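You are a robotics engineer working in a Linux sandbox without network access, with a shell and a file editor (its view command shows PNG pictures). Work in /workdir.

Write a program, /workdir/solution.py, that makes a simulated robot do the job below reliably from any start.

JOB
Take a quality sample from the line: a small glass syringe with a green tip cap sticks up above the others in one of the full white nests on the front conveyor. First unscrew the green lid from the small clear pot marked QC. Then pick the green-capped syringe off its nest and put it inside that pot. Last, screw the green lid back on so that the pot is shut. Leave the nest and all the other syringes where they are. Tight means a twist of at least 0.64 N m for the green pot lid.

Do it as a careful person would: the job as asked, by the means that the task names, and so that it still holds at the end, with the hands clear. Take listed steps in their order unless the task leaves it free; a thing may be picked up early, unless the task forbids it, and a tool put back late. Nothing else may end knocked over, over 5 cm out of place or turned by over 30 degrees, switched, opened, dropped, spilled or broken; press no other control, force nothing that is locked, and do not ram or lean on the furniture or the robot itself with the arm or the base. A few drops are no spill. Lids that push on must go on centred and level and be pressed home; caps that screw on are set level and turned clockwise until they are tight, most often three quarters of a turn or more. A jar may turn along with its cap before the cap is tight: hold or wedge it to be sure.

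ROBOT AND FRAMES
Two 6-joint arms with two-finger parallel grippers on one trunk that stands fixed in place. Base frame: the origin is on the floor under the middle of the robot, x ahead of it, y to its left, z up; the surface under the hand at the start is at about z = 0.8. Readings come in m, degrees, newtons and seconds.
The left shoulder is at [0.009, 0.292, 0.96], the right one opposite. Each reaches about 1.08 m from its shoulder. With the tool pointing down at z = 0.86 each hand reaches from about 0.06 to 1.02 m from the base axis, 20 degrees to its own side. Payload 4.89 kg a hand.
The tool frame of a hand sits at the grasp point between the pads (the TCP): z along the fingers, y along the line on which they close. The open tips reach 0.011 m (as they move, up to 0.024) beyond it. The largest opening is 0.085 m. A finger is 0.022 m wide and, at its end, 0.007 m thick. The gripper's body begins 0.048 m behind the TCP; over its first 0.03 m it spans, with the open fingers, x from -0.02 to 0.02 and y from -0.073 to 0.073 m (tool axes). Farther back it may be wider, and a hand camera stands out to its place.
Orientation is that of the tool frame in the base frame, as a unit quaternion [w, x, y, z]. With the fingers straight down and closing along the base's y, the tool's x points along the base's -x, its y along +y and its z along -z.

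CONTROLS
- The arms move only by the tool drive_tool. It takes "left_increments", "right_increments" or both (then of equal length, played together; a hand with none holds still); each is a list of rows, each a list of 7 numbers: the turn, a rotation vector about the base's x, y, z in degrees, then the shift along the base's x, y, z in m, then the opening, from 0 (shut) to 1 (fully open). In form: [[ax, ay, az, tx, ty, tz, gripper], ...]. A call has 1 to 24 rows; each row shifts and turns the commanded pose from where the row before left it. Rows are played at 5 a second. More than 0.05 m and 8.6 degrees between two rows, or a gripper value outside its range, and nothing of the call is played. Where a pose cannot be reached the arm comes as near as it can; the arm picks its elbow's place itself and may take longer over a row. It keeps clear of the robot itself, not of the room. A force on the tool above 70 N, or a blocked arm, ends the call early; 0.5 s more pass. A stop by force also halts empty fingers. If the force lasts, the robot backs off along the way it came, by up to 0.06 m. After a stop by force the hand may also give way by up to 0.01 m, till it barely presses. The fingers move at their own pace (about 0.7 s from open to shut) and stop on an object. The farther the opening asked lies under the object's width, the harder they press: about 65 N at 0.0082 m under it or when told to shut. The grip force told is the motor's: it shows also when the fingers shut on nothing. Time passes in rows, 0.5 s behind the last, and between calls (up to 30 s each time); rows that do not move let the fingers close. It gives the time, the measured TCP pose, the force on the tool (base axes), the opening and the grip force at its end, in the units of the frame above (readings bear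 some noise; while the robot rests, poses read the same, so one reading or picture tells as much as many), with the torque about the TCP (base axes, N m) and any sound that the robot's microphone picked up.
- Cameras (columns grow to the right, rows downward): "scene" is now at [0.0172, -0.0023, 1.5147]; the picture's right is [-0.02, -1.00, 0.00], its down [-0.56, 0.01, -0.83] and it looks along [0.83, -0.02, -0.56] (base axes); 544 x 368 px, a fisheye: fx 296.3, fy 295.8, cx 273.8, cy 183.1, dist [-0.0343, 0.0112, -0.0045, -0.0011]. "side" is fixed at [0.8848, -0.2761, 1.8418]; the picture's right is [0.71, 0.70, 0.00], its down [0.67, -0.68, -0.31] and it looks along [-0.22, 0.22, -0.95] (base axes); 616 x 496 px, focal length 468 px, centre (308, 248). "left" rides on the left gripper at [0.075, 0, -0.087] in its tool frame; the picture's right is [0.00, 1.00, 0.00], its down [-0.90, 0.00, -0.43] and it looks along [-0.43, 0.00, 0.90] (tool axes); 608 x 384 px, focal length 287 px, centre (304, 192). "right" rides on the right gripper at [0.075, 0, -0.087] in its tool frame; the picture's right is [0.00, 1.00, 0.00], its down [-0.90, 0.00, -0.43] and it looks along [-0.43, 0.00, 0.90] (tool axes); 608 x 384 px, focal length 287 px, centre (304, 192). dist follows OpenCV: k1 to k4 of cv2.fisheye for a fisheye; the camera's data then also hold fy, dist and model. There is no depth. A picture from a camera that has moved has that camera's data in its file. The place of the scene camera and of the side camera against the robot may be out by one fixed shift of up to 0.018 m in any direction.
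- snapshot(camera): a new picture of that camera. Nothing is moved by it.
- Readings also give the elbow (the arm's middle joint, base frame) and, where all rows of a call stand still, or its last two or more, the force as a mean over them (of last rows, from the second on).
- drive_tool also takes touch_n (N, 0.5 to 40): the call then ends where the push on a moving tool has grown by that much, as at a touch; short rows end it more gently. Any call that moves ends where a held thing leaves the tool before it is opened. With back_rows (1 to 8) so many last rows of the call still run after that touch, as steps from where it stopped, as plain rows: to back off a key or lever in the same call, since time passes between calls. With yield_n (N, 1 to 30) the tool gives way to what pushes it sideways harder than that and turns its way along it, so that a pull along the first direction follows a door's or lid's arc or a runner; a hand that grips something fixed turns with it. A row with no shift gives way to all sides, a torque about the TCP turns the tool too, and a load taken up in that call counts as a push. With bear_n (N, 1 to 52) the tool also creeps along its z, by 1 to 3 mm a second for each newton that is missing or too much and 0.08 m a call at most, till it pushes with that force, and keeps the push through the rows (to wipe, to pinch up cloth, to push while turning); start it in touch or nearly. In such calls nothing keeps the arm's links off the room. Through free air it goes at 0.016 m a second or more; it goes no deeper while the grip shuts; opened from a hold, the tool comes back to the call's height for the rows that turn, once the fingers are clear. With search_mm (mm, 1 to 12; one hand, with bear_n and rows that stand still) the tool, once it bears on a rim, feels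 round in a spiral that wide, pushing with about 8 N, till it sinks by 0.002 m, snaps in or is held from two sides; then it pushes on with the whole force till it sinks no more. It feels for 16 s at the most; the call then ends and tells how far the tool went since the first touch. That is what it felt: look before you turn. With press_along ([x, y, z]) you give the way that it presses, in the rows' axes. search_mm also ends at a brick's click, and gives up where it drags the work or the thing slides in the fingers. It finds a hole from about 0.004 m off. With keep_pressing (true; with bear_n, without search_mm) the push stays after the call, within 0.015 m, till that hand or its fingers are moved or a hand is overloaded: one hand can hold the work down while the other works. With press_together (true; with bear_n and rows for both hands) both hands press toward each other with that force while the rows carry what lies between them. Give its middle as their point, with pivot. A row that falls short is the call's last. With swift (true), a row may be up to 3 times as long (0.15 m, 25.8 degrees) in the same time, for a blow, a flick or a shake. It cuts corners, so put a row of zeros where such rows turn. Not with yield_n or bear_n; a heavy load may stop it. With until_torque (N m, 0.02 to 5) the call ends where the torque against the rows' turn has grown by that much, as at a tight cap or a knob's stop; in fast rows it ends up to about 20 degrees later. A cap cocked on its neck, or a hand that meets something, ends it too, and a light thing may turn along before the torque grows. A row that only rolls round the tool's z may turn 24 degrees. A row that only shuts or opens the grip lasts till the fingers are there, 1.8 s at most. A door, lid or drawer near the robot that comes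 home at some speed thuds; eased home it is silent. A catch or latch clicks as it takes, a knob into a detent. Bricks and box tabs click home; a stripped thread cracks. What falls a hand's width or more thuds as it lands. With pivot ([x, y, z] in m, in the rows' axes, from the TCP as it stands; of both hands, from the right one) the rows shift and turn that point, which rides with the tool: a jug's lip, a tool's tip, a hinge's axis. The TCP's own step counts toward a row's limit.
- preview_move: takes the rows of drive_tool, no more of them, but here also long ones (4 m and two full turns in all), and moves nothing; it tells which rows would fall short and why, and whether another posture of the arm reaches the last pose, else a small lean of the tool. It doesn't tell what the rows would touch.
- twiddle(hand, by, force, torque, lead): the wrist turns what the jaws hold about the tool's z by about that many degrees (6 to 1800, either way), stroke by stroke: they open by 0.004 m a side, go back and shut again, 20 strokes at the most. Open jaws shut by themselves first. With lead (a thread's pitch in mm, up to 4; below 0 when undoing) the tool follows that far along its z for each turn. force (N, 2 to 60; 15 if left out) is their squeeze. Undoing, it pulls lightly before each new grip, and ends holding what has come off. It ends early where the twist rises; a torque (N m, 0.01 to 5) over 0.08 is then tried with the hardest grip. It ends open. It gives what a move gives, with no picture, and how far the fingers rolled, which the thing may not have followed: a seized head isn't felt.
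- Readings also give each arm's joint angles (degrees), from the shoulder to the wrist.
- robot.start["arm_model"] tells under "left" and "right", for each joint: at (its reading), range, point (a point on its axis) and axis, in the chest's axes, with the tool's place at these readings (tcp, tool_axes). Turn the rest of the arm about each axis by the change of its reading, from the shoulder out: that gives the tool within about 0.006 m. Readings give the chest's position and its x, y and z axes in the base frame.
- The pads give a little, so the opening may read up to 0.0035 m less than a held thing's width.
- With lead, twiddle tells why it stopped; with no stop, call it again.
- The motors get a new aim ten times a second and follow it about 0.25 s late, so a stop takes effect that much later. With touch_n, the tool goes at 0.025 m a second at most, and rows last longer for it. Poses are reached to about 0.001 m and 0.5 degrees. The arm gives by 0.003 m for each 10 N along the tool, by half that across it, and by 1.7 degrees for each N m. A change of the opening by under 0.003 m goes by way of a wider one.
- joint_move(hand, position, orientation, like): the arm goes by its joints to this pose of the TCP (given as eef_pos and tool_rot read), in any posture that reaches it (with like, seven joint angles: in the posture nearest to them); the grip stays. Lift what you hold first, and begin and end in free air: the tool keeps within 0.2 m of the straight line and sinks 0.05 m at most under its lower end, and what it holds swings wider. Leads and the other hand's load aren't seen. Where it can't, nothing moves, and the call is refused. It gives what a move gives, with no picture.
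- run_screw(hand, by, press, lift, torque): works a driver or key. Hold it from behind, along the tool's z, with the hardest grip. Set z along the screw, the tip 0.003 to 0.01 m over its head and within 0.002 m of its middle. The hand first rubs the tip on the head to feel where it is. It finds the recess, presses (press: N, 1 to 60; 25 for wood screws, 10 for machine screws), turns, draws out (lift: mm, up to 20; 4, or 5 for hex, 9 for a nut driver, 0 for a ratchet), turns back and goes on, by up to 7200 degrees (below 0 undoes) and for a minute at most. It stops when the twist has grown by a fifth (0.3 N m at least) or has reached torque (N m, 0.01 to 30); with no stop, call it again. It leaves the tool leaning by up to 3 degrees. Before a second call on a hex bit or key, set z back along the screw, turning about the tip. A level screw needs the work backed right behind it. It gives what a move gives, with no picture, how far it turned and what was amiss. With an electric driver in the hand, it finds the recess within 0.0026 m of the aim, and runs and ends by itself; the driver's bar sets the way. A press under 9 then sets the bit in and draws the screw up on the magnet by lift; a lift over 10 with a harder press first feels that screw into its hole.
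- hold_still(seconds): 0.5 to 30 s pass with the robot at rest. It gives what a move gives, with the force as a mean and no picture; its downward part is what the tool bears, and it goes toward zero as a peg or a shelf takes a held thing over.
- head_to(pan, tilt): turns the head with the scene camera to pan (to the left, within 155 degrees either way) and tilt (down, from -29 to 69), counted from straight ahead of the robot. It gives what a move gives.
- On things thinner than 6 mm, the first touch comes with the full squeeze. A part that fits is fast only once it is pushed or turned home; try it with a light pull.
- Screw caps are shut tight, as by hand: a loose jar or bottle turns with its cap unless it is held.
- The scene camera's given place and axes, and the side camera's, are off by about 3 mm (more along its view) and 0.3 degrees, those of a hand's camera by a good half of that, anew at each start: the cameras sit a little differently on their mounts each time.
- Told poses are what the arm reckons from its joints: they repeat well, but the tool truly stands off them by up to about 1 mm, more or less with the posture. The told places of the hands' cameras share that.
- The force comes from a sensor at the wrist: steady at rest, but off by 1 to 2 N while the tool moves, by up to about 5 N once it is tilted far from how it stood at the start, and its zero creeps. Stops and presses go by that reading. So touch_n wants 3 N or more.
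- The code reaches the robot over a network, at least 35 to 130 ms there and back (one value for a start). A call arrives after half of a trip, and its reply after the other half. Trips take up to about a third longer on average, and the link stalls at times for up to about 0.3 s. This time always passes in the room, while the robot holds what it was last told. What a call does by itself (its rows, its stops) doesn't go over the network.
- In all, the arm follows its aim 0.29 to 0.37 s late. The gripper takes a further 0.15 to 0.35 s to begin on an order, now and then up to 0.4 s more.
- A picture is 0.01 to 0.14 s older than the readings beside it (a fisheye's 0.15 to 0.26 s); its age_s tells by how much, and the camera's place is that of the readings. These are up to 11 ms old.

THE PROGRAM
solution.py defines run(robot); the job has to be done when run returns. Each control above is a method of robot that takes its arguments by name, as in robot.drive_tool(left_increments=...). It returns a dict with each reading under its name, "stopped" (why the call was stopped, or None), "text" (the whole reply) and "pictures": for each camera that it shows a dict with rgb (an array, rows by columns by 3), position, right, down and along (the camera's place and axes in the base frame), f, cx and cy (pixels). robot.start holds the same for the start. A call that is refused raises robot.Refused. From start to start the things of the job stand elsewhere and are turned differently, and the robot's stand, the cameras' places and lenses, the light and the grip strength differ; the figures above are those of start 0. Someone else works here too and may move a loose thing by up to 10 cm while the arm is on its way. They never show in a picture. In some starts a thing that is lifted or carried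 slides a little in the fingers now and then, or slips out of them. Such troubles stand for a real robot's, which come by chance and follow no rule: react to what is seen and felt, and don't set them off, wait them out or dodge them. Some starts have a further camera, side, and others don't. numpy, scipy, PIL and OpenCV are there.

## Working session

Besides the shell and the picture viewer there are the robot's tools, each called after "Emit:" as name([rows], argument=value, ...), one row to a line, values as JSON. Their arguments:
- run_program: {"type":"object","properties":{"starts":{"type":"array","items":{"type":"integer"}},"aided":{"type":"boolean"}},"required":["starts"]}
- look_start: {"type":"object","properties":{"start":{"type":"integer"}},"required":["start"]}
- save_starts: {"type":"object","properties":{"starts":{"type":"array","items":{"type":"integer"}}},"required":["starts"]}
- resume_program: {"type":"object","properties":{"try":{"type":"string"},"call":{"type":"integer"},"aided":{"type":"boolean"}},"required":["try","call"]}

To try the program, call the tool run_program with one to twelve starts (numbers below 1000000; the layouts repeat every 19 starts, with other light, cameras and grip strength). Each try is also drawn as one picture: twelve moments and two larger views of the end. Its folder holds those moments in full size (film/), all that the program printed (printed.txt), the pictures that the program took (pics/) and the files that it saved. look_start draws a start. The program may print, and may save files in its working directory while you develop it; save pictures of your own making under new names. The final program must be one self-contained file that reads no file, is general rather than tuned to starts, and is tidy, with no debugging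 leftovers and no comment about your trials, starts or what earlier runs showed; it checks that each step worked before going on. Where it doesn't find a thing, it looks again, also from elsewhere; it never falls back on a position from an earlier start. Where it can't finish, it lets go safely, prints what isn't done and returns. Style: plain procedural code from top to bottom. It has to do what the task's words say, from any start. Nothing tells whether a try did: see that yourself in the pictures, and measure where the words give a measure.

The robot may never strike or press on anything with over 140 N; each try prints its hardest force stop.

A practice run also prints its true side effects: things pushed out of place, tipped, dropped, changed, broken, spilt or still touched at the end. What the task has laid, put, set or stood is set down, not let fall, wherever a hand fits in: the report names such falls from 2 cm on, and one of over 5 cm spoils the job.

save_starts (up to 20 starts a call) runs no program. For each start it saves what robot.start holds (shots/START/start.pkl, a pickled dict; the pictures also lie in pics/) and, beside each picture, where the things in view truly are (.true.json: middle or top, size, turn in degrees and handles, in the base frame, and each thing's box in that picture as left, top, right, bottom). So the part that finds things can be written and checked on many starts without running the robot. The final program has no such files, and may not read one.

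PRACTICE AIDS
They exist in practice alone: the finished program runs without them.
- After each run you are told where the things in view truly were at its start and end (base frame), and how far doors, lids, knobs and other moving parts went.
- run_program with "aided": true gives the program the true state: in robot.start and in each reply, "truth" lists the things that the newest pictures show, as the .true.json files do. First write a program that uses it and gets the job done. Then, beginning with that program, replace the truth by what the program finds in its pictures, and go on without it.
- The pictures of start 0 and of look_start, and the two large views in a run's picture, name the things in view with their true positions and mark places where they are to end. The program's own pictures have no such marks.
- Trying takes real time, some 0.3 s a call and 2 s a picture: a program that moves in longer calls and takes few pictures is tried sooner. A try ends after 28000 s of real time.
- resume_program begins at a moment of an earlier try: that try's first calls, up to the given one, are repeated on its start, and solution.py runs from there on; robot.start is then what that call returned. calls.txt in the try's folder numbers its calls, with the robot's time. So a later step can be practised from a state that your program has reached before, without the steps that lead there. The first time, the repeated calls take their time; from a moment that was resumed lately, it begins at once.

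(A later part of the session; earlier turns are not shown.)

Emit:
run_program(starts=[2,3,4,5,6,7,8,9,10,11,12,13], aided=true)

```text
start 2: the program ran to its end; ended at 231 s after 137 calls; force stops 0; side effects: none; picture: runs/010_start2/film.png
truly, at the start (base frame, m): quality sample pot middle [0.59, 0.004, 0.841], turned -90.0 degrees; green capped syringe middle [0.926, -0.085, 0.948], turned -90.0 degrees; front right syringe nest middle [0.976, -0.085, 0.906], turned -90.0 degrees; blue sample rack middle [0.725, 0.37, 0.817], turned -90.0 degrees; green pot lid middle [0.59, 0.004, 0.879], turned -90.0 degrees; syringe middle [0.883, 0.267, 0.884], turned -90.0 degrees; syringe middle [0.883, 0.233, 0.884], turned -90.0 degrees; syringe middle [0.883, 0.302, 0.884], turned -90.0 degrees; syringe middle [0.883, 0.199, 0.884], turned -90.0 degrees; syringe middle [0.893, 0.25, 0.884], turned -90.0 degrees; syringe middle [0.893, 0.285, 0.884], turned -90.0 degrees; syringe middle [0.893, 0.216, 0.884], turned -90.0 degrees; grey capped syringe middle [0.935, 0.179, 0.948], turned -90.0 degrees; syringe middle [0.883, 0.164, 0.884], turned -90.0 degrees; syringe middle [0.903, 0.267, 0.884], turned -90.0 degrees; syringe middle [0.893, 0.181, 0.884], turned -90.0 degrees
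truly, at the end (base frame, m): quality sample pot middle [0.588, 0.003, 0.841], turned -94.0 degrees; green capped syringe middle [0.589, 0.005, 0.835], turned 33.0 degrees; front right syringe nest middle [0.976, -0.085, 0.906], turned -90.0 degrees; green pot lid middle [0.588, 0.003, 0.879], turned 7.0 degrees; steel tray middle [0.722, 0.074, 0.809], turned -88.0 degrees; red pot lid middle [0.715, -0.126, 0.879], turned -90.0 degrees; reject pot middle [0.715, -0.126, 0.841], turned -90.0 degrees; syringe middle [0.883, -0.008, 0.884], turned -90.0 degrees; syringe middle [0.883, -0.042, 0.884], turned -90.0 degrees; blue sample rack middle [0.725, 0.37, 0.817], turned -90.0 degrees; syringe middle [0.883, -0.077, 0.884], turned -90.0 degrees; syringe middle [0.893, -0.025, 0.884], turned -90.0 degrees; syringe middle [0.893, -0.059, 0.884], turned -90.0 degrees; syringe middle [0.903, -0.008, 0.884], turned -90.0 degrees; syringe middle [0.883, -0.111, 0.884], turned -90.0 degrees; syringe middle [0.903, -0.042, 0.884], turned -90.0 degrees
truly, parts that move: red emergency stop button slides from 0 (shut) to 7 (open) mm: 0 at the start, 0 to 0 on the way, 0 at the end; row lifter switch turns from -45 (shut) to 45 (open) degrees: 45 at the start, 45 to 45 on the way, 45 at the end; blue reset button slides from 0 (shut) to 4 (open) mm: -0 at the start, -0 to -0 on the way, -0 at the end; nest stops switch turns from -45 (shut) to 45 (open) degrees: -45 at the start, -45 to -45 on the way, -45 at the end
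EVENTS []

start 3: the program ran to its end; ended at 244 s after 137 calls; force stops 0; side effects: none; picture: runs/010_start3/film.png
truly, at the start (base frame, m): quality sample pot middle [0.59, -0.109, 0.841], turned -90.0 degrees; green capped syringe middle [0.926, -0.085, 0.948], turned -90.0 degrees; front right syringe nest middle [0.976, -0.085, 0.906], turned -90.0 degrees; red pot lid middle [0.715, -0.239, 0.879], turned -90.0 degrees; red emergency stop button middle [0.557, -0.545, 0.907], slid to 0.0 (shut 0.0, open 0.007); green pot lid middle [0.59, -0.109, 0.879], turned -90.0 degrees; row lifter switch middle [0.462, -0.545, 0.888], turned to 45.0 degrees (shut -45.0, open 45.0); reject pot middle [0.715, -0.239, 0.841], turned -90.0 degrees; blue sample rack middle [0.725, 0.37, 0.817], turned -90.0 degrees; syringe middle [0.883, 0.199, 0.884], turned -90.0 degrees; syringe middle [0.883, 0.164, 0.884], turned -90.0 degrees; syringe middle [0.883, 0.233, 0.884], turned -90.0 degrees; syringe middle [0.893, 0.181, 0.884], turned -90.0 degrees; syringe middle [0.883, 0.267, 0.884], turned -90.0 degrees; steel tray middle [0.722, -0.039, 0.809], turned -88.0 degrees; syringe middle [0.893, 0.216, 0.884], turned -90.0 degrees
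truly, at the end (base frame, m): quality sample pot middle [0.591, -0.109, 0.841], turned -91.0 degrees; green capped syringe middle [0.591, -0.11, 0.83], turned 8.0 degrees; front right syringe nest middle [0.976, -0.085, 0.906], turned -90.0 degrees; green pot lid middle [0.591, -0.109, 0.879], turned 4.0 degrees; steel tray middle [0.722, -0.039, 0.809], turned -88.0 degrees; red pot lid middle [0.715, -0.239, 0.879], turned -90.0 degrees; reject pot middle [0.715, -0.239, 0.841], turned -90.0 degrees; syringe middle [0.883, -0.111, 0.884], turned -90.0 degrees; syringe middle [0.883, -0.077, 0.884], turned -90.0 degrees; syringe middle [0.883, -0.145, 0.884], turned -90.0 degrees; syringe middle [0.883, -0.008, 0.884], turned -90.0 degrees; syringe middle [0.883, -0.042, 0.884], turned -90.0 degrees; syringe middle [0.893, -0.094, 0.884], turned -90.0 degrees; syringe middle [0.893, -0.128, 0.884], turned -90.0 degrees; syringe middle [0.893, -0.059, 0.884], turned -90.0 degrees; syringe middle [0.893, -0.163, 0.884], turned -90.0 degrees
truly, parts that move: red emergency stop button slides from 0 (shut) to 7 (open) mm: 0 at the start, 0 to 0 on the way, 0 at the end; row lifter switch turns from -45 (shut) to 45 (open) degrees: 45 at the start, 45 to 45 on the way, 45 at the end; blue reset button slides from 0 (shut) to 4 (open) mm: -0 at the start, -0 to -0 on the way, -0 at the end; nest stops switch turns from -45 (shut) to 45 (open) degrees: -45 at the start, -45 to -45 on the way, -45 at the end
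EVENTS []

start 4: the program ran to its end; ended at 227 s after 136 calls; force stops 0; side effects: none; picture: runs/010_start4/film.png
truly, at the start (base frame, m): quality sample pot middle [0.54, -0.035, 0.841], turned -90.0 degrees; green capped syringe middle [0.876, -0.085, 0.948], turned -90.0 degrees; front right syringe nest middle [0.926, -0.085, 0.906], turned -90.0 degrees; syringe middle [0.833, 0.233, 0.884], turned -90.0 degrees; syringe middle [0.833, 0.267, 0.884], turned -90.0 degrees; syringe middle [0.833, 0.199, 0.884], turned -90.0 degrees; syringe middle [0.833, 0.302, 0.884], turned -90.0 degrees; syringe middle [0.843, 0.25, 0.884], turned -90.0 degrees; syringe middle [0.843, 0.216, 0.884], turned -90.0 degrees; grey capped syringe middle [0.885, 0.179, 0.948], turned -90.0 degrees; syringe middle [0.843, 0.285, 0.884], turned -90.0 degrees; syringe middle [0.833, 0.164, 0.884], turned -90.0 degrees; syringe middle [0.843, 0.181, 0.884], turned -90.0 degrees; syringe middle [0.853, 0.233, 0.884], turned -90.0 degrees; syringe middle [0.853, 0.267, 0.884], turned -90.0 degrees; blue sample rack middle [0.675, 0.37, 0.817], turned -90.0 degrees
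truly, at the end (base frame, m): quality sample pot middle [0.542, -0.034, 0.841], turned -90.0 degrees; green capped syringe middle [0.542, -0.033, 0.835], turned 36.0 degrees; front right syringe nest middle [0.926, -0.085, 0.906], turned -90.0 degrees; green pot lid middle [0.542, -0.034, 0.879], turned 8.0 degrees; steel tray middle [0.672, 0.035, 0.809], turned -88.0 degrees; red pot lid middle [0.665, -0.165, 0.879], turned -90.0 degrees; reject pot middle [0.665, -0.165, 0.841], turned -90.0 degrees; syringe middle [0.833, -0.042, 0.884], turned -90.0 degrees; syringe middle [0.833, -0.008, 0.884], turned -90.0 degrees; syringe middle [0.833, -0.077, 0.884], turned -90.0 degrees; syringe middle [0.843, -0.025, 0.884], turned -90.0 degrees; syringe middle [0.833, -0.111, 0.884], turned -90.0 degrees; syringe middle [0.843, -0.059, 0.884], turned -90.0 degrees; syringe middle [0.843, -0.094, 0.884], turned -90.0 degrees; syringe middle [0.853, -0.042, 0.884], turned -90.0 degrees; syringe middle [0.833, -0.145, 0.884], turned -90.0 degrees
truly, parts that move: red emergency stop button slides from 0 (shut) to 7 (open) mm: 0 at the start, 0 to 0 on the way, 0 at the end; row lifter switch turns from -45 (shut) to 45 (open) degrees: 45 at the start, 45 to 45 on the way, 45 at the end; blue reset button slides from 0 (shut) to 4 (open) mm: -0 at the start, -0 to -0 on the way, -0 at the end
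EVENTS []

start 5: the program ran to its end; ended at 223 s after 135 calls; force stops 0; side effects: none; picture: runs/010_start5/film.png
truly, at the start (base frame, m): quality sample pot middle [0.59, -0.062, 0.841], turned -90.0 degrees; green capped syringe middle [0.926, -0.035, 0.948], turned -90.0 degrees; front right syringe nest middle [0.976, -0.035, 0.906], turned -90.0 degrees; green pot lid middle [0.59, -0.062, 0.879], turned -90.0 degrees; red emergency stop button middle [0.557, -0.495, 0.907], slid to 0.0 (shut 0.0, open 0.007); row lifter switch middle [0.462, -0.495, 0.888], turned to 45.0 degrees (shut -45.0, open 45.0); red pot lid middle [0.715, -0.192, 0.879], turned -90.0 degrees; steel tray middle [0.722, 0.008, 0.809], turned -88.0 degrees; reject pot middle [0.715, -0.192, 0.841], turned -90.0 degrees; nest stops switch middle [0.462, -0.585, 0.888], turned to -45.0 degrees (shut -45.0, open 45.0); syringe middle [0.883, 0.214, 0.884], turned -90.0 degrees; syringe middle [0.883, 0.249, 0.884], turned -90.0 degrees; blue reset button middle [0.555, -0.585, 0.885], slid to -0.0 (shut 0.0, open 0.004); syringe middle [0.893, 0.197, 0.884], turned -90.0 degrees; syringe middle [0.893, 0.232, 0.884], turned -90.0 degrees; blue sample rack middle [0.725, 0.42, 0.817], turned -90.0 degrees
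truly, at the end (base frame, m): quality sample pot middle [0.591, -0.062, 0.841], turned -90.0 degrees; green capped syringe middle [0.593, -0.063, 0.83], turned 31.0 degrees; front right syringe nest middle [0.976, -0.035, 0.906], turned -90.0 degrees; green pot lid middle [0.591, -0.062, 0.879], turned 8.0 degrees; steel tray middle [0.722, 0.008, 0.809], turned -88.0 degrees; red pot lid middle [0.715, -0.192, 0.879], turned -90.0 degrees; reject pot middle [0.715, -0.192, 0.841], turned -90.0 degrees; syringe middle [0.883, -0.061, 0.884], turned -90.0 degrees; syringe middle [0.883, -0.095, 0.884], turned -90.0 degrees; syringe middle [0.883, -0.026, 0.884], turned -90.0 degrees; syringe middle [0.883, 0.008, 0.884], turned -90.0 degrees; syringe middle [0.893, -0.078, 0.884], turned -90.0 degrees; syringe middle [0.893, -0.044, 0.884], turned -90.0 degrees; syringe middle [0.883, 0.042, 0.884], turned -90.0 degrees; syringe middle [0.893, -0.112, 0.884], turned -90.0 degrees; syringe middle [0.893, -0.009, 0.884], turned -90.0 degrees
truly, parts that move: red emergency stop button slides from 0 (shut) to 7 (open) mm: 0 at the start, 0 to 0 on the way, 0 at the end; row lifter switch turns from -45 (shut) to 45 (open) degrees: 45 at the start, 45 to 45 on the way, 45 at the end; nest stops switch turns from -45 (shut) to 45 (open) degrees: -45 at the start, -45 to -45 on the way, -45 at the end; blue reset button slides from 0 (shut) to 4 (open) mm: -0 at the start, -0 to -0 on the way, -0 at the end; white lamp test button slides from 0 (shut) to 4 (open) mm: -0 at the start, -0 to -0 on the way, -0 at the end
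EVENTS []

start 6: the program ran to its end; ended at 223 s after 136 calls; force stops 0; side effects: none; picture: runs/010_start6/film.png
truly, at the start (base frame, m): quality sample pot middle [0.498, 0.05, 0.841], turned -90.0 degrees; green capped syringe middle [0.976, -0.085, 0.948], turned -90.0 degrees; front right syringe nest middle [1.026, -0.085, 0.906], turned -90.0 degrees; green pot lid middle [0.498, 0.05, 0.879], turned -90.0 degrees; red pot lid middle [0.623, -0.08, 0.879], turned -90.0 degrees; reject pot middle [0.623, -0.08, 0.841], turned -90.0 degrees; steel tray middle [0.63, 0.12, 0.809], turned -88.0 degrees; red emergency stop button middle [0.607, -0.545, 0.907], slid to 0.0 (shut 0.0, open 0.007); row lifter switch middle [0.512, -0.545, 0.888], turned to 45.0 degrees (shut -45.0, open 45.0); blue sample rack middle [0.775, 0.37, 0.817], turned -90.0 degrees; nest stops switch middle [0.512, -0.635, 0.888], turned to -45.0 degrees (shut -45.0, open 45.0); blue reset button middle [0.605, -0.635, 0.885], slid to -0.0 (shut 0.0, open 0.004)
truly, at the end (base frame, m): quality sample pot middle [0.497, 0.049, 0.841], turned -92.0 degrees; green capped syringe middle [0.497, 0.049, 0.835], turned 29.0 degrees; front right syringe nest middle [1.026, -0.085, 0.906], turned -90.0 degrees; green pot lid middle [0.497, 0.049, 0.879], turned 9.0 degrees; steel tray middle [0.63, 0.12, 0.809], turned -88.0 degrees; red pot lid middle [0.623, -0.08, 0.879], turned -90.0 degrees; reject pot middle [0.623, -0.08, 0.841], turned -90.0 degrees; blue sample rack middle [0.775, 0.37, 0.817], turned -90.0 degrees
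truly, parts that move: red emergency stop button slides from 0 (shut) to 7 (open) mm: 0 at the start, 0 to 0 on the way, 0 at the end; row lifter switch turns from -45 (shut) to 45 (open) degrees: 45 at the start, 45 to 45 on the way, 45 at the end; nest stops switch turns from -45 (shut) to 45 (open) degrees: -45 at the start, -45 to -45 on the way, -45 at the end; blue reset button slides from 0 (shut) to 4 (open) mm: -0 at the start, -0 to -0 on the way, -0 at the end; right cupboard door turns from 0 (shut) to 100 (open) degrees: 0 at the start, 0 to 0 on the way, 0 at the end
EVENTS []

start 7: the program ran to its end; ended at 254 s after 143 calls; force stops 0; side effects: none; picture: runs/010_start7/film.png
truly, at the start (base frame, m): quality sample pot middle [0.54, 0.035, 0.841], turned -90.0 degrees; green capped syringe middle [0.876, -0.035, 0.948], turned -90.0 degrees; front right syringe nest middle [0.926, -0.035, 0.906], turned -90.0 degrees; red pot lid middle [0.665, -0.095, 0.879], turned -90.0 degrees; green pot lid middle [0.54, 0.035, 0.879], turned -90.0 degrees; reject pot middle [0.665, -0.095, 0.841], turned -90.0 degrees; red emergency stop button middle [0.507, -0.495, 0.907], slid to 0.0 (shut 0.0, open 0.007); row lifter switch middle [0.412, -0.495, 0.888], turned to 45.0 degrees (shut -45.0, open 45.0); blue sample rack middle [0.675, 0.42, 0.817], turned -90.0 degrees; steel tray middle [0.672, 0.105, 0.809], turned -88.0 degrees; syringe middle [0.833, -0.095, 0.884], turned -90.0 degrees; syringe middle [0.843, -0.113, 0.884], turned -90.0 degrees; syringe middle [0.833, 0.249, 0.884], turned -90.0 degrees; syringe middle [0.833, 0.283, 0.884], turned -90.0 degrees; syringe middle [0.833, 0.214, 0.884], turned -90.0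 degrees; syringe middle [0.833, 0.317, 0.884], turned -90.0 degrees
truly, at the end (base frame, m): quality sample pot middle [0.541, 0.034, 0.841], turned -96.0 degrees; green capped syringe middle [0.542, 0.036, 0.835], turned 20.0 degrees; front right syringe nest middle [0.926, -0.035, 0.906], turned -90.0 degrees; green pot lid middle [0.541, 0.034, 0.879], turned 7.0 degrees; steel tray middle [0.672, 0.105, 0.809], turned -88.0 degrees; red pot lid middle [0.665, -0.095, 0.879], turned -90.0 degrees; reject pot middle [0.665, -0.095, 0.841], turned -90.0 degrees; syringe middle [0.833, 0.042, 0.884], turned -90.0 degrees; syringe middle [0.833, 0.008, 0.884], turned -90.0 degrees; syringe middle [0.833, -0.027, 0.884], turned -90.0 degrees; syringe middle [0.843, 0.025, 0.884], turned -90.0 degrees; syringe middle [0.843, -0.009, 0.884], turned -90.0 degrees; syringe middle [0.833, -0.061, 0.884], turned -90.0 degrees; syringe middle [0.853, 0.042, 0.884], turned -90.0 degrees; syringe middle [0.843, -0.044, 0.884], turned -90.0 degrees; syringe middle [0.853, 0.008, 0.884], turned -90.0 degrees
truly, parts that move: red emergency stop button slides from 0 (shut) to 7 (open) mm: 0 at the start, 0 to 0 on the way, 0 at the end; row lifter switch turns from -45 (shut) to 45 (open) degrees: 45 at the start, 45 to 45 on the way, 45 at the end; blue reset button slides from 0 (shut) to 4 (open) mm: -0 at the start, -0 to -0 on the way, -0 at the end; nest stops switch turns from -45 (shut) to 45 (open) degrees: -45 at the start, -45 to -45 on the way, -45 at the end; white lamp test button slides from 0 (shut) to 4 (open) mm: -0 at the start, -0 to -0 on the way, -0 at the end
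EVENTS []

start 8: the program ran to its end; ended at 231 s after 134 calls; force stops 0; side effects: none; picture: runs/010_start8/film.png
truly, at the start (base frame, m): quality sample pot middle [0.54, 0.071, 0.841], turned -90.0 degrees; green capped syringe middle [0.876, -0.135, 0.948], turned -90.0 degrees; front right syringe nest middle [0.926, -0.135, 0.906], turned -90.0 degrees; blue sample rack middle [0.675, 0.32, 0.817], turned -90.0 degrees; syringe middle [0.833, 0.252, 0.884], turned -90.0 degrees; syringe middle [0.843, 0.235, 0.884], turned -90.0 degrees; syringe middle [0.853, 0.252, 0.884], turned -90.0 degrees; syringe middle [0.833, 0.217, 0.884], turned -90.0 degrees; syringe middle [0.863, 0.235, 0.884], turned -90.0 degrees; syringe middle [0.853, 0.217, 0.884], turned -90.0 degrees; syringe middle [0.872, 0.252, 0.884], turned -90.0 degrees; syringe middle [0.843, 0.2, 0.884], turned -90.0 degrees; syringe middle [0.833, 0.183, 0.884], turned -90.0 degrees; red pot lid middle [0.665, -0.059, 0.879], turned -90.0 degrees; syringe middle [0.872, 0.217, 0.884], turned -90.0 degrees; syringe middle [0.882, 0.235, 0.884], turned -90.0 degrees
truly, at the end (base frame, m): quality sample pot middle [0.541, 0.071, 0.841], turned -92.0 degrees; green capped syringe middle [0.541, 0.073, 0.835], turned 37.0 degrees; front right syringe nest middle [0.926, -0.135, 0.906], turned -90.0 degrees; green pot lid middle [0.541, 0.071, 0.879], turned 7.0 degrees; steel tray middle [0.672, 0.141, 0.809], turned -88.0 degrees; red pot lid middle [0.665, -0.059, 0.879], turned -90.0 degrees; blue sample rack middle [0.675, 0.32, 0.817], turned -90.0 degrees; reject pot middle [0.665, -0.059, 0.841], turned -90.0 degrees; syringe middle [0.833,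 0.114, 0.884], turned -90.0 degrees; syringe middle [0.833, 0.149, 0.884], turned -90.0 degrees; syringe middle [0.843, 0.097, 0.884], turned -90.0 degrees; syringe middle [0.843, 0.131, 0.884], turned -90.0 degrees; syringe middle [0.833, 0.183, 0.884], turned -90.0 degrees; syringe middle [0.853, 0.114, 0.884], turned -90.0 degrees; syringe middle [0.843, 0.166, 0.884], turned -90.0 degrees; syringe middle [0.833, -0.058, 0.884], turned -90.0 degrees
truly, parts that move: red emergency stop button slides from 0 (shut) to 7 (open) mm: 0 at the start, 0 to 0 on the way, 0 at the end; row lifter switch turns from -45 (shut) to 45 (open) degrees: 45 at the start, 45 to 45 on the way, 45 at the end
EVENTS []

start 9: the program ran to its end; ended at 240 s after 141 calls; force stops 0; side effects: none; picture: runs/010_start9/film.png
truly, at the start (base frame, m): quality sample pot middle [0.59, 0.034, 0.841], turned -90.0 degrees; green capped syringe middle [0.926, -0.035, 0.948], turned -90.0 degrees; front right syringe nest middle [0.976, -0.035, 0.906], turned -90.0 degrees; red emergency stop button middle [0.557, -0.495, 0.907], slid to 0.0 (shut 0.0, open 0.007); red pot lid middle [0.715, -0.096, 0.879], turned -90.0 degrees; row lifter switch middle [0.462, -0.495, 0.888], turned to 45.0 degrees (shut -45.0, open 45.0); reject pot middle [0.715, -0.096, 0.841], turned -90.0 degrees; green pot lid middle [0.59, 0.034, 0.879], turned -90.0 degrees; blue reset button middle [0.555, -0.585, 0.885], slid to -0.0 (shut 0.0, open 0.004); nest stops switch middle [0.462, -0.585, 0.888], turned to -45.0 degrees (shut -45.0, open 45.0); syringe middle [0.893, -0.113, 0.884], turned -90.0 degrees; syringe middle [0.883, -0.095, 0.884], turned -90.0 degrees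; syringe middle [0.913, -0.113, 0.884], turned -90.0 degrees; syringe middle [0.903, -0.095, 0.884], turned -90.0 degrees; syringe middle [0.893, -0.078, 0.884], turned -90.0 degrees; syringe middle [0.883, -0.061, 0.884], turned -90.0 degrees
truly, at the end (base frame, m): quality sample pot middle [0.59, 0.032, 0.841], turned -92.0 degrees; green capped syringe middle [0.591, 0.034, 0.834], turned 37.0 degrees; front right syringe nest middle [0.976, -0.035, 0.906], turned -90.0 degrees; green pot lid middle [0.59, 0.032, 0.879], turned 7.0 degrees; steel tray middle [0.722, 0.104, 0.809], turned -88.0 degrees; red pot lid middle [0.715, -0.096, 0.879], turned -90.0 degrees; reject pot middle [0.715, -0.096, 0.841], turned -90.0 degrees; syringe middle [0.883, 0.042, 0.884], turned -90.0 degrees; syringe middle [0.883, 0.008, 0.884], turned -90.0 degrees; syringe middle [0.883, -0.027, 0.884], turned -90.0 degrees; syringe middle [0.893, 0.025, 0.884], turned -90.0 degrees; syringe middle [0.893, -0.009, 0.884], turned -90.0 degrees; syringe middle [0.883, -0.061, 0.884], turned -90.0 degrees; syringe middle [0.893, -0.044, 0.884], turned -90.0 degrees; syringe middle [0.903, 0.042, 0.884], turned -90.0 degrees; syringe middle [0.903, 0.008, 0.884], turned -90.0 degrees
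truly, parts that move: red emergency stop button slides from 0 (shut) to 7 (open) mm: 0 at the start, 0 to 0 on the way, 0 at the end; row lifter switch turns from -45 (shut) to 45 (open) degrees: 45 at the start, 45 to 45 on the way, 45 at the end; blue reset button slides from 0 (shut) to 4 (open) mm: -0 at the start, -0 to -0 on the way, -0 at the end; nest stops switch turns from -45 (shut) to 45 (open) degrees: -45 at the start, -45 to -45 on the way, -45 at the end; front belt switch turns from -50 (shut) to 50 (open) degrees: 0 at the start, 0 to 0 on the way, 0 at the end; white lamp test button slides from 0 (shut) to 4 (open) mm: -0 at the start, -0 to -0 on the way, -0 at the end
EVENTS []

start 10: the program ran to its end; ended at 230 s after 138 calls; force stops 0; side effects: none; picture: runs/010_start10/film.png
truly, at the start (base frame, m): quality sample pot middle [0.485, 0.0, 0.841], turned -90.0 degrees; green capped syringe middle [0.976, -0.135, 0.948], turned -90.0 degrees; front right syringe nest middle [1.026, -0.135, 0.906], turned -90.0 degrees; red pot lid middle [0.61, -0.13, 0.879], turned -90.0 degrees; green pot lid middle [0.485, 0.0, 0.879], turned -90.0 degrees; reject pot middle [0.61, -0.13, 0.841], turned -90.0 degrees; steel tray middle [0.617, 0.07, 0.809], turned -88.0 degrees; red emergency stop button middle [0.607, -0.595, 0.907], slid to 0.0 (shut 0.0, open 0.007); syringe middle [0.933, -0.195, 0.884], turned -90.0 degrees; syringe middle [0.943, -0.213, 0.884], turned -90.0 degrees; syringe middle [0.933, -0.161, 0.884], turned -90.0 degrees; row lifter switch middle [0.512, -0.595, 0.888], turned to 45.0 degrees (shut -45.0, open 45.0); syringe middle [0.943, -0.178, 0.884], turned -90.0 degrees; syringe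 middle [0.953, -0.195, 0.884], turned -90.0 degrees; syringe middle [0.933, -0.127, 0.884], turned -90.0 degrees; blue sample rack middle [0.775, 0.32, 0.817], turned -90.0 degrees
truly, at the end (base frame, m): quality sample pot middle [0.484, -0.001, 0.841], turned -91.0 degrees; green capped syringe middle [0.482, -0.002, 0.835], turned 10.0 degrees; front right syringe nest middle [1.026, -0.135, 0.906], turned -90.0 degrees; green pot lid middle [0.484, -0.001, 0.879], turned 10.0 degrees; steel tray middle [0.617, 0.07, 0.809], turned -88.0 degrees; red pot lid middle [0.61, -0.13, 0.879], turned -90.0 degrees; reject pot middle [0.61, -0.13, 0.841], turned -90.0 degrees; blue sample rack middle [0.775, 0.32, 0.817], turned -90.0 degrees
truly, parts that move: red emergency stop button slides from 0 (shut) to 7 (open) mm: 0 at the start, 0 to 0 on the way, 0 at the end; row lifter switch turns from -45 (shut) to 45 (open) degrees: 45 at the start, 45 to 45 on the way, 45 at the end; nest stops switch turns from -45 (shut) to 45 (open) degrees: -45 at the start, -45 to -45 on the way, -45 at the end; blue reset button slides from 0 (shut) to 4 (open) mm: -0 at the start, -0 to -0 on the way, -0 at the end; right cupboard door turns from 0 (shut) to 100 (open) degrees: 0 at the start, 0 to 0 on the way, 0 at the end
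EVENTS []

start 11: the program ran to its end; ended at 231 s after 141 calls; force stops 0; side effects: none; picture: runs/010_start11/film.png
truly, at the start (base frame, m): quality sample pot middle [0.54, 0.084, 0.841], turned -90.0 degrees; green capped syringe middle [0.876, -0.085, 0.948], turned -90.0 degrees; front right syringe nest middle [0.926, -0.085, 0.906], turned -90.0 degrees; green pot lid middle [0.54, 0.084, 0.879], turned -90.0 degrees; blue sample rack middle [0.675, 0.37, 0.817], turned -90.0 degrees; red pot lid middle [0.665, -0.046, 0.879], turned -90.0 degrees; steel tray middle [0.672, 0.154, 0.809], turned -88.0 degrees; reject pot middle [0.665, -0.046, 0.841], turned -90.0 degrees; syringe middle [0.833, 0.302, 0.884], turned -90.0 degrees; syringe middle [0.833, 0.267, 0.884], turned -90.0 degrees; syringe middle [0.833, 0.233, 0.884], turned -90.0 degrees; syringe middle [0.843, 0.285, 0.884], turned -90.0 degrees; syringe middle [0.843, 0.25, 0.884], turned -90.0 degrees; syringe middle [0.853, 0.302, 0.884], turned -90.0 degrees; syringe middle [0.833, 0.199, 0.884], turned -90.0 degrees; syringe middle [0.853, 0.267, 0.884], turned -90.0 degrees
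truly, at the end (base frame, m): quality sample pot middle [0.541, 0.082, 0.841], turned -92.0 degrees; green capped syringe middle [0.541, 0.084, 0.835], turned 31.0 degrees; front right syringe nest middle [0.926, -0.085, 0.906], turned -90.0 degrees; green pot lid middle [0.541, 0.082, 0.879], turned 16.0 degrees; steel tray middle [0.672, 0.154, 0.809], turned -88.0 degrees; red pot lid middle [0.665, -0.046, 0.879], turned -90.0 degrees; reject pot middle [0.665, -0.046, 0.841], turned -90.0 degrees; blue sample rack middle [0.675, 0.37, 0.817], turned -90.0 degrees; syringe middle [0.833, 0.164, 0.884], turned -90.0 degrees; syringe middle [0.833, -0.008, 0.884], turned -90.0 degrees; syringe middle [0.843, 0.147, 0.884], turned -90.0 degrees; syringe middle [0.833, 0.199, 0.884], turned -90.0 degrees; syringe middle [0.843, 0.181, 0.884], turned -90.0 degrees; syringe middle [0.833, -0.042, 0.884], turned -90.0 degrees; syringe middle [0.833, 0.233, 0.884], turned -90.0 degrees; syringe middle [0.843, -0.025, 0.884], turned -90.0 degrees
truly, parts that move: red emergency stop button slides from 0 (shut) to 7 (open) mm: 0 at the start, 0 to 0 on the way, 0 at the end; row lifter switch turns from -45 (shut) to 45 (open) degrees: 45 at the start, 45 to 45 on the way, 45 at the end; blue reset button slides from 0 (shut) to 4 (open) mm: -0 at the start, -0 to -0 on the way, -0 at the end; nest stops switch turns from -45 (shut) to 45 (open) degrees: -45 at the start, -45 to -45 on the way, -45 at the end
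EVENTS []

start 12: the program ran to its end; ended at 224 s after 131 calls; force stops 0; side effects: none; picture: runs/010_start12/film.png
truly, at the start (base frame, m): quality sample pot middle [0.59, 0.08, 0.841], turned -90.0 degrees; green capped syringe middle [0.926, -0.085, 0.948], turned -90.0 degrees; front right syringe nest middle [0.976, -0.085, 0.906], turned -90.0 degrees; blue sample rack middle [0.725, 0.37, 0.817], turned -90.0 degrees; green pot lid middle [0.59, 0.08, 0.879], turned -90.0 degrees; syringe middle [0.883, 0.302, 0.884], turned -90.0 degrees; syringe middle [0.883, 0.268, 0.884], turned -90.0 degrees; syringe middle [0.893, 0.285, 0.884], turned -90.0 degrees; syringe middle [0.883, 0.233, 0.884], turned -90.0 degrees; steel tray middle [0.722, 0.15, 0.809], turned -88.0 degrees; syringe middle [0.893, 0.25, 0.884], turned -90.0 degrees; syringe middle [0.903, 0.302, 0.884], turned -90.0 degrees; syringe middle [0.903, 0.268, 0.884], turned -90.0 degrees; syringe middle [0.883, 0.199, 0.884], turned -90.0 degrees; syringe middle [0.893, 0.216, 0.884], turned -90.0 degrees; syringe middle [0.913, 0.285, 0.884], turned -90.0 degrees
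truly, at the end (base frame, m): quality sample pot middle [0.59, 0.079, 0.841], turned -91.0 degrees; green capped syringe middle [0.593, 0.08, 0.831], turned 39.0 degrees; front right syringe nest middle [0.976, -0.085, 0.906], turned -90.0 degrees; green pot lid middle [0.59, 0.079, 0.879], turned 7.0 degrees; steel tray middle [0.722, 0.15, 0.809], turned -88.0 degrees; red pot lid middle [0.715, -0.05, 0.879], turned -90.0 degrees; reject pot middle [0.715, -0.05, 0.841], turned -90.0 degrees; blue sample rack middle [0.725, 0.37, 0.817], turned -90.0 degrees; syringe middle [0.883, 0.164, 0.884], turned -90.0 degrees; syringe middle [0.883, -0.008, 0.884], turned -90.0 degrees; syringe middle [0.893, 0.147, 0.884], turned -90.0 degrees; syringe middle [0.883, 0.199, 0.884], turned -90.0 degrees; syringe middle [0.883, -0.042, 0.884], turned -90.0 degrees; syringe middle [0.893, 0.182, 0.884], turned -90.0 degrees; syringe middle [0.893, -0.025, 0.884], turned -90.0 degrees; syringe middle [0.903, 0.164, 0.884], turned -90.0 degrees
truly, parts that move: red emergency stop button slides from 0 (shut) to 7 (open) mm: 0 at the start, 0 to 0 on the way, 0 at the end; row lifter switch turns from -45 (shut) to 45 (open) degrees: 45 at the start, 45 to 45 on the way, 45 at the end; blue reset button slides from 0 (shut) to 4 (open) mm: -0 at the start, -0 to -0 on the way, -0 at the end; nest stops switch turns from -45 (shut) to 45 (open) degrees: -45 at the start, -45 to -45 on the way, -45 at the end
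EVENTS []

start 13: the program ran to its end; ended at 222 s after 133 calls; force stops 0; side effects: none; picture: runs/010_start13/film.png
truly, at the start (base frame, m): quality sample pot middle [0.64, 0.015, 0.841], turned -90.0 degrees; green capped syringe middle [0.976, -0.085, 0.948], turned -90.0 degrees; front right syringe nest middle [1.026, -0.085, 0.906], turned -90.0 degrees; green pot lid middle [0.64, 0.015, 0.879], turned -90.0 degrees; red pot lid middle [0.765, -0.115, 0.879], turned -90.0 degrees; row lifter switch middle [0.512, -0.545, 0.888], turned to 45.0 degrees (shut -45.0, open 45.0); red emergency stop button middle [0.607, -0.545, 0.907], slid to 0.0 (shut 0.0, open 0.007); reject pot middle [0.765, -0.115, 0.841], turned -90.0 degrees; steel tray middle [0.772, 0.085, 0.809], turned -88.0 degrees
truly, at the end (base frame, m): quality sample pot middle [0.639, 0.013, 0.841], turned -93.0 degrees; green capped syringe middle [0.64, 0.012, 0.83], turned 2.0 degrees; front right syringe nest middle [1.026, -0.085, 0.906], turned -90.0 degrees; green pot lid middle [0.639, 0.013, 0.879], turned 6.0 degrees; steel tray middle [0.772, 0.085, 0.809], turned -88.0 degrees; red pot lid middle [0.765, -0.115, 0.879], turned -90.0 degrees; reject pot middle [0.765, -0.115, 0.841], turned -90.0 degrees; blue sample rack middle [0.775, 0.37, 0.817], turned -90.0 degrees; syringe middle [0.933, -0.008, 0.884], turned -90.0 degrees; syringe middle [0.933, -0.042, 0.884], turned -90.0 degrees; syringe middle [0.943, -0.025, 0.884], turned -90.0 degrees; syringe middle [0.933, -0.077, 0.884], turned -90.0 degrees; syringe middle [0.943, -0.059, 0.884], turned -90.0 degrees; syringe middle [0.953, -0.008, 0.884], turned -90.0 degrees; syringe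 middle [0.953, -0.042, 0.884], turned -90.0 degrees; syringe middle [0.933, -0.111, 0.884], turned -90.0 degrees
truly, parts that move: row lifter switch turns from -45 (shut) to 45 (open) degrees: 45 at the start, 45 to 45 on the way, 45 at the end; red emergency stop button slides from 0 (shut) to 7 (open) mm: 0 at the start, 0 to 0 on the way, 0 at the end; nest stops switch turns from -45 (shut) to 45 (open) degrees: -45 at the start, -45 to -45 on the way, -45 at the end; blue reset button slides from 0 (shut) to 4 (open) mm: -0 at the start, -0 to -0 on the way, -0 at the end
EVENTS []
```

```bash
cd /workdir && cat > dev/summ.py <<'E'
import sys,re,glob
for d in sys.argv[1:]:
    L=open(d+'/log.txt').read().split('\n')
    print('==',d)
    sec=''
    out=[]
    for l in L:
        if l.startswith('>>>'):
            n=l.split()[1]
            if n not in('grip_lid_centred',): sec=n
        if 'TRUE' in l and ('lid' in l or 'syringe' in l or 'quality' in l):
            m=re.search(r'TRUE (.*?) \(\[(.*?)\], (.*?), (.*?)\)',l)
            out.append(f"{sec[:9]}:{m[1].split()[-1][:3]}({m[2].replace('0.','.').replace(' ','')}|{m[4]})")
    print(' '.join(out))
E
python3 dev/summ.py runs/010_start{2,3,4,5,6,7,8,9,10,11,12,13} | cut -c1-900
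```

```text
== runs/010_start2
find_pot:pot(.59,.004,.841|0) find_pot:syr(.926,-.085,.948|0) find_pot:lid(.59,.004,.879|0) find_pot:pot(.589,.003,.841|0) find_pot:lid(.589,.003,.879|0) gauge_pot:pot(.589,.003,.842|0) set_lid_d:pot(.589,.002,.843|0) set_lid_d:lid(.6,-.168,.807|0) find_syri:pot(.589,.003,.843|0) put_in_po:syr(.584,.008,.972|15) put_in_po:pot(.589,.003,.842|0) put_in_po:syr(.589,.005,.835|23) pick_lid:pot(.589,.002,.842|0) pick_lid:syr(.589,.004,.835|23) pick_lid:pot(.589,.003,.842|0) pick_lid:syr(.589,.005,.835|23) pick_lid:lid(.599,-.168,.808|0) seat_lid:lid(.589,.003,.905|1) seat_lid:lid(.589,.003,.882|0) screw_shu:pot(.588,.003,.842|0) screw_shu:syr(.589,.005,.835|24) screw_shu:lid(.589,.003,.879|0) screw_shu:pot(.588,.003,.841|0) screw_shu:lid(.588,.003,.879|0)
== runs/010_start3
find_pot:pot(.59,-.109,.841|0) find_pot:syr(.926,-.085,.948|0) find_pot:lid(.59,-.109,.879|0) find_pot:pot(.591,-.109,.842|0) find_pot:lid(.591,-.109,.879|0) set_lid_d:pot(.591,-.109,.843|0) set_lid_d:lid(.601,-.279,.807|0) put_in_po:syr(.588,-.104,.973|15) put_in_po:pot(.591,-.109,.842|0) put_in_po:syr(.59,-.109,.834|27) pick_lid:syr(.59,-.109,.835|27) pick_lid:syr(.59,-.109,.834|27) pick_lid:lid(.601,-.279,.808|0) seat_lid:lid(.592,-.109,.905|0) seat_lid:lid(.591,-.109,.882|0) screw_shu:pot(.591,-.109,.842|0) screw_shu:syr(.591,-.11,.83|43) screw_shu:lid(.591,-.109,.879|0) screw_shu:pot(.591,-.109,.841|0)
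== runs/010_start4
find_pot:pot(.54,-.035,.841|0) find_pot:syr(.876,-.085,.948|0) find_pot:lid(.54,-.035,.879|0) find_pot:pot(.542,-.034,.842|0) find_pot:lid(.542,-.034,.879|0) set_lid_d:pot(.542,-.035,.842|0) set_lid_d:lid(.553,-.202,.807|0) find_syri:pot(.542,-.034,.842|0) find_syri:pot(.542,-.035,.842|0) find_syri:pot(.542,-.034,.842|0) find_syri:pot(.542,-.035,.842|0) find_syri:pot(.542,-.034,.842|0) put_in_po:pot(.542,-.035,.842|0) put_in_po:syr(.537,-.027,.973|15) put_in_po:pot(.542,-.034,.842|0) put_in_po:syr(.542,-.033,.835|24) pick_lid:pot(.542,-.035,.842|0) pick_lid:pot(.542,-.034,.842|0) pick_lid:lid(.553,-.202,.808|0) seat_lid:lid(.542,-.034,.905|0) seat_lid:lid(.542,-.034,.882|0) screw_shu:pot(.542,-.035,.842|0) screw_shu:syr(.542,-.033,.835|24) screw_shu:lid(.542,-.035,.879|0) screw_shu:pot(.542,-.034,.841|0) screw_shu:lid(.542,-.034,.879|0)
== runs/010_start5
find_pot:pot(.59,-.062,.841|0) find_pot:syr(.926,-.035,.948|0) find_pot:lid(.59,-.062,.879|0) find_pot:pot(.592,-.062,.842|0) find_pot:lid(.592,-.061,.879|0) free_spot:pot(.592,-.061,.842|0) gauge_pot:pot(.592,-.062,.842|0) gauge_pot:lid(.592,-.062,.879|0) set_lid_d:pot(.591,-.062,.842|0) set_lid_d:lid(.605,-.231,.807|0) find_syri:pot(.592,-.062,.842|0) find_syri:pot(.592,-.061,.842|0) find_syri:pot(.592,-.062,.842|0) put_in_po:syr(.589,-.058,.973|14) put_in_po:syr(.593,-.062,.83|43) pick_lid:syr(.593,-.063,.83|43) pick_lid:syr(.593,-.062,.83|43) pick_lid:syr(.593,-.063,.83|43) pick_lid:lid(.604,-.231,.808|0) seat_lid:syr(.593,-.062,.83|43) seat_lid:lid(.592,-.061,.908|0) seat_lid:syr(.593,-.063,.83|43) seat_lid:lid(.592,-.062,.882|0) screw_shu:pot(.591,-.062,.842|0) screw_shu:syr(.593,-.063,.83|43) screw_shu:lid(.591,-.062,.879|0) screw_shu:pot(.591,-.062,.841|0)
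== runs/010_start6
find_pot:pot(.498,.05,.841|0) find_pot:syr(.976,-.085,.948|0) find_pot:lid(.498,.05,.879|0) find_pot:pot(.498,.049,.842|0) find_pot:lid(.498,.049,.879|0) set_lid_d:pot(.497,.049,.842|0) set_lid_d:lid(.508,-.12,.807|0) find_syri:pot(.498,.049,.842|0) put_in_po:syr(.493,.055,.973|15) put_in_po:pot(.497,.049,.842|0) put_in_po:syr(.497,.049,.835|25) pick_lid:pot(.498,.049,.842|0) pick_lid:lid(.507,-.12,.808|0) seat_lid:pot(.497,.049,.842|0) seat_lid:lid(.498,.05,.905|1) seat_lid:pot(.498,.049,.842|0) seat_lid:lid(.498,.049,.882|0) screw_shu:pot(.497,.048,.842|0) screw_shu:syr(.497,.049,.835|26) screw_shu:lid(.498,.048,.879|0) screw_shu:pot(.497,.049,.841|0) screw_shu:lid(.497,.049,.879|0)
== runs/010_start7
find_pot:pot(.54,.035,.841|0) find_pot:syr(.876,-.035,.948|0) find_pot:lid(.54,.035,.879|0) find_pot:pot(.541,.035,.842|0) find_pot:lid(.541,.035,.879|0) set_lid_d:lid(.551,-.133,.807|0) put_in_po:syr(.535,.043,.973|15) put_in_po:syr(.541,.037,.835|23) seat_lid:pot(.541,.035,.842|0) seat_lid:lid(.542,.035,.91|0) seat_lid:lid(.541,.035,.882|0) screw_shu:pot(.542,.034,.842|0) screw_shu:syr(.542,.036,.835|23) screw_shu:lid(.542,.034,.879|0) screw_shu:pot(.541,.034,.841|0) screw_shu:lid(.541,.034,.879|0)
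== runs/010_start8
find_pot:pot(.54,.071,.841|0) find_pot:syr(.876,-.135,.948|0) find_pot:lid(.54,.071,.879|0) find_pot:pot(.541,.071,.842|0) find_pot:lid(.541,.071,.879|0) free_spot:pot(.541,.071,.841|0) gauge_pot:pot(.541,.071,.842|0) set_lid_d:lid(.55,-.098,.807|0) put_in_po:syr(.535,.078,.972|15) put_in_po:pot(.541,.071,.842|0) put_in_po:syr(.541,.073,.835|24) pick_lid:lid(.55,-.098,.808|0) seat_lid:lid(.541,.072,.905|0) seat_lid:pot(.541,.071,.841|0) seat_lid:syr(.542,.073,.835|24) seat_lid:lid(.541,.071,.882|0) screw_shu:pot(.541,.071,.842|0) screw_shu:syr(.541,.073,.835|24) screw_shu:lid(.541,.071,.879|0) screw_shu:pot(.541,.071,.841|0) screw_shu:syr(.541,.073,.835|25)
== runs/010_start9
find_pot:pot(.59,.034,.841|0) find_pot:syr(.926,-.035,.948|0) find_pot:lid(.59,.034,.879|0) gauge_pot:pot(.59,.034,.842|0) set_lid_d:pot(.59,.033,.843|0) set_lid_d:lid(.598,-.135,.807|0) find_syri:pot(.59,.034,.843|0) find_syri:pot(.59,.033,.843|0) put_in_po:syr(.584,.039,.972|15) put_in_po:pot(.59,.034,.842|0) put_in_po:syr(.591,.035,.835|25) pick_lid:pot(.59,.033,.842|0) pick_lid:lid(.598,-.135,.808|0) seat_lid:lid(.591,.033,.905|0) seat_lid:pot(.591,.034,.842|0) seat_lid:syr(.591,.035,.835|26) seat_lid:lid(.591,.034,.882|0) screw_shu:pot(.59,.032,.842|0) screw_shu:syr(.591,.034,.835|27) screw_shu:lid(.59,.032,.879|0) screw_shu:pot(.59,.032,.841|0) screw_shu:syr(.591,.034,.834|27)
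== runs/010_start10
find_pot:pot(.485,.0,.841|0) find_pot:syr(.976,-.135,.948|0) find_pot:lid(.485,.0,.879|0) find_pot:pot(.484,-.001,.842|0) find_pot:lid(.484,-.001,.879|0) set_lid_d:lid(.505,-.172,.807|0) find_syri:pot(.485,-.001,.842|0) find_syri:pot(.484,-.001,.842|0) put_in_po:syr(.479,.006,.973|15) put_in_po:syr(.482,-.002,.835|24) pick_lid:pot(.485,-.001,.842|0) pick_lid:pot(.484,-.001,.842|0) pick_lid:lid(.504,-.172,.808|0) seat_lid:lid(.486,-.002,.904|0) seat_lid:lid(.486,-.004,.886|16) screw_shu:pot(.484,-.001,.842|0) screw_shu:syr(.481,-.002,.835|25) screw_shu:lid(.484,-.001,.879|0) screw_shu:pot(.484,-.001,.841|0) screw_shu:syr(.482,-.002,.835|25)
== runs/010_start11
find_pot:pot(.54,.084,.841|0) find_pot:syr(.876,-.085,.948|0) find_pot:lid(.54,.084,.879|0) find_pot:pot(.54,.084,.842|0) set_lid_d:pot(.541,.084,.842|0) set_lid_d:lid(.549,-.087,.807|0) find_syri:pot(.541,.083,.842|0) find_syri:pot(.541,.084,.842|0) find_syri:pot(.541,.083,.842|0) find_syri:pot(.541,.084,.842|0) put_in_po:syr(.536,.088,.973|15) put_in_po:syr(.541,.085,.835|25) pick_lid:pot(.541,.083,.842|0) pick_lid:pot(.541,.084,.842|0) pick_lid:lid(.55,-.087,.808|0) seat_lid:pot(.541,.084,.842|1) seat_lid:lid(.541,.085,.904|0) seat_lid:pot(.541,.084,.842|0) seat_lid:syr(.541,.085,.835|25) seat_lid:lid(.541,.084,.882|0) screw_shu:pot(.541,.082,.842|0) screw_shu:syr(.541,.084,.835|25) screw_shu:lid(.541,.082,.879|0) screw_shu:pot(.541,.082,.841|0) screw_shu:syr(.541,.084,.835|26)
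== runs/010_start12
find_pot:pot(.59,.08,.841|0) find_pot:syr(.926,-.085,.948|0) find_pot:lid(.59,.08,.879|0) find_pot:pot(.59,.08,.842|0) gauge_pot:pot(.59,.08,.841|0) set_lid_d:pot(.59,.079,.842|0) set_lid_d:lid(.601,-.092,.807|0) find_syri:pot(.59,.08,.842|0) find_syri:pot(.59,.079,.842|0) find_syri:pot(.59,.08,.842|0) put_in_po:syr(.585,.085,.973|16) put_in_po:syr(.591,.081,.834|28) pick_lid:pot(.59,.079,.842|0) pick_lid:pot(.59,.08,.842|0) pick_lid:lid(.602,-.092,.808|0) seat_lid:lid(.591,.08,.905|0) seat_lid:lid(.59,.079,.882|0) screw_shu:pot(.59,.079,.842|0) screw_shu:syr(.593,.08,.831|42) screw_shu:lid(.59,.079,.879|0) screw_shu:pot(.59,.079,.841|0)
== runs/010_start13
find_pot:pot(.64,.015,.841|0) find_pot:syr(.976,-.085,.948|0) find_pot:lid(.64,.015,.879|0) find_pot:pot(.639,.013,.842|0) find_pot:lid(.639,.013,.879|0) set_lid_d:pot(.639,.013,.843|0) set_lid_d:lid(.649,-.16,.807|0) find_syri:pot(.639,.014,.843|0) find_syri:pot(.639,.013,.843|0) find_syri:pot(.639,.014,.843|0) find_syri:pot(.639,.013,.842|0) put_in_po:syr(.633,.02,.973|16) put_in_po:syr(.638,.014,.835|27) pick_lid:syr(.638,.013,.835|27) pick_lid:syr(.638,.014,.835|27) pick_lid:syr(.638,.014,.835|27) seat_lid:syr(.638,.014,.834|27) seat_lid:lid(.64,.012,.905|0) seat_lid:lid(.639,.013,.882|0) screw_shu:pot(.639,.013,.842|0) screw_shu:syr(.64,.012,.83|43) screw_shu:lid(.639,.013,.879|0) screw_shu:pot(.639,.013,.841|0)
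```

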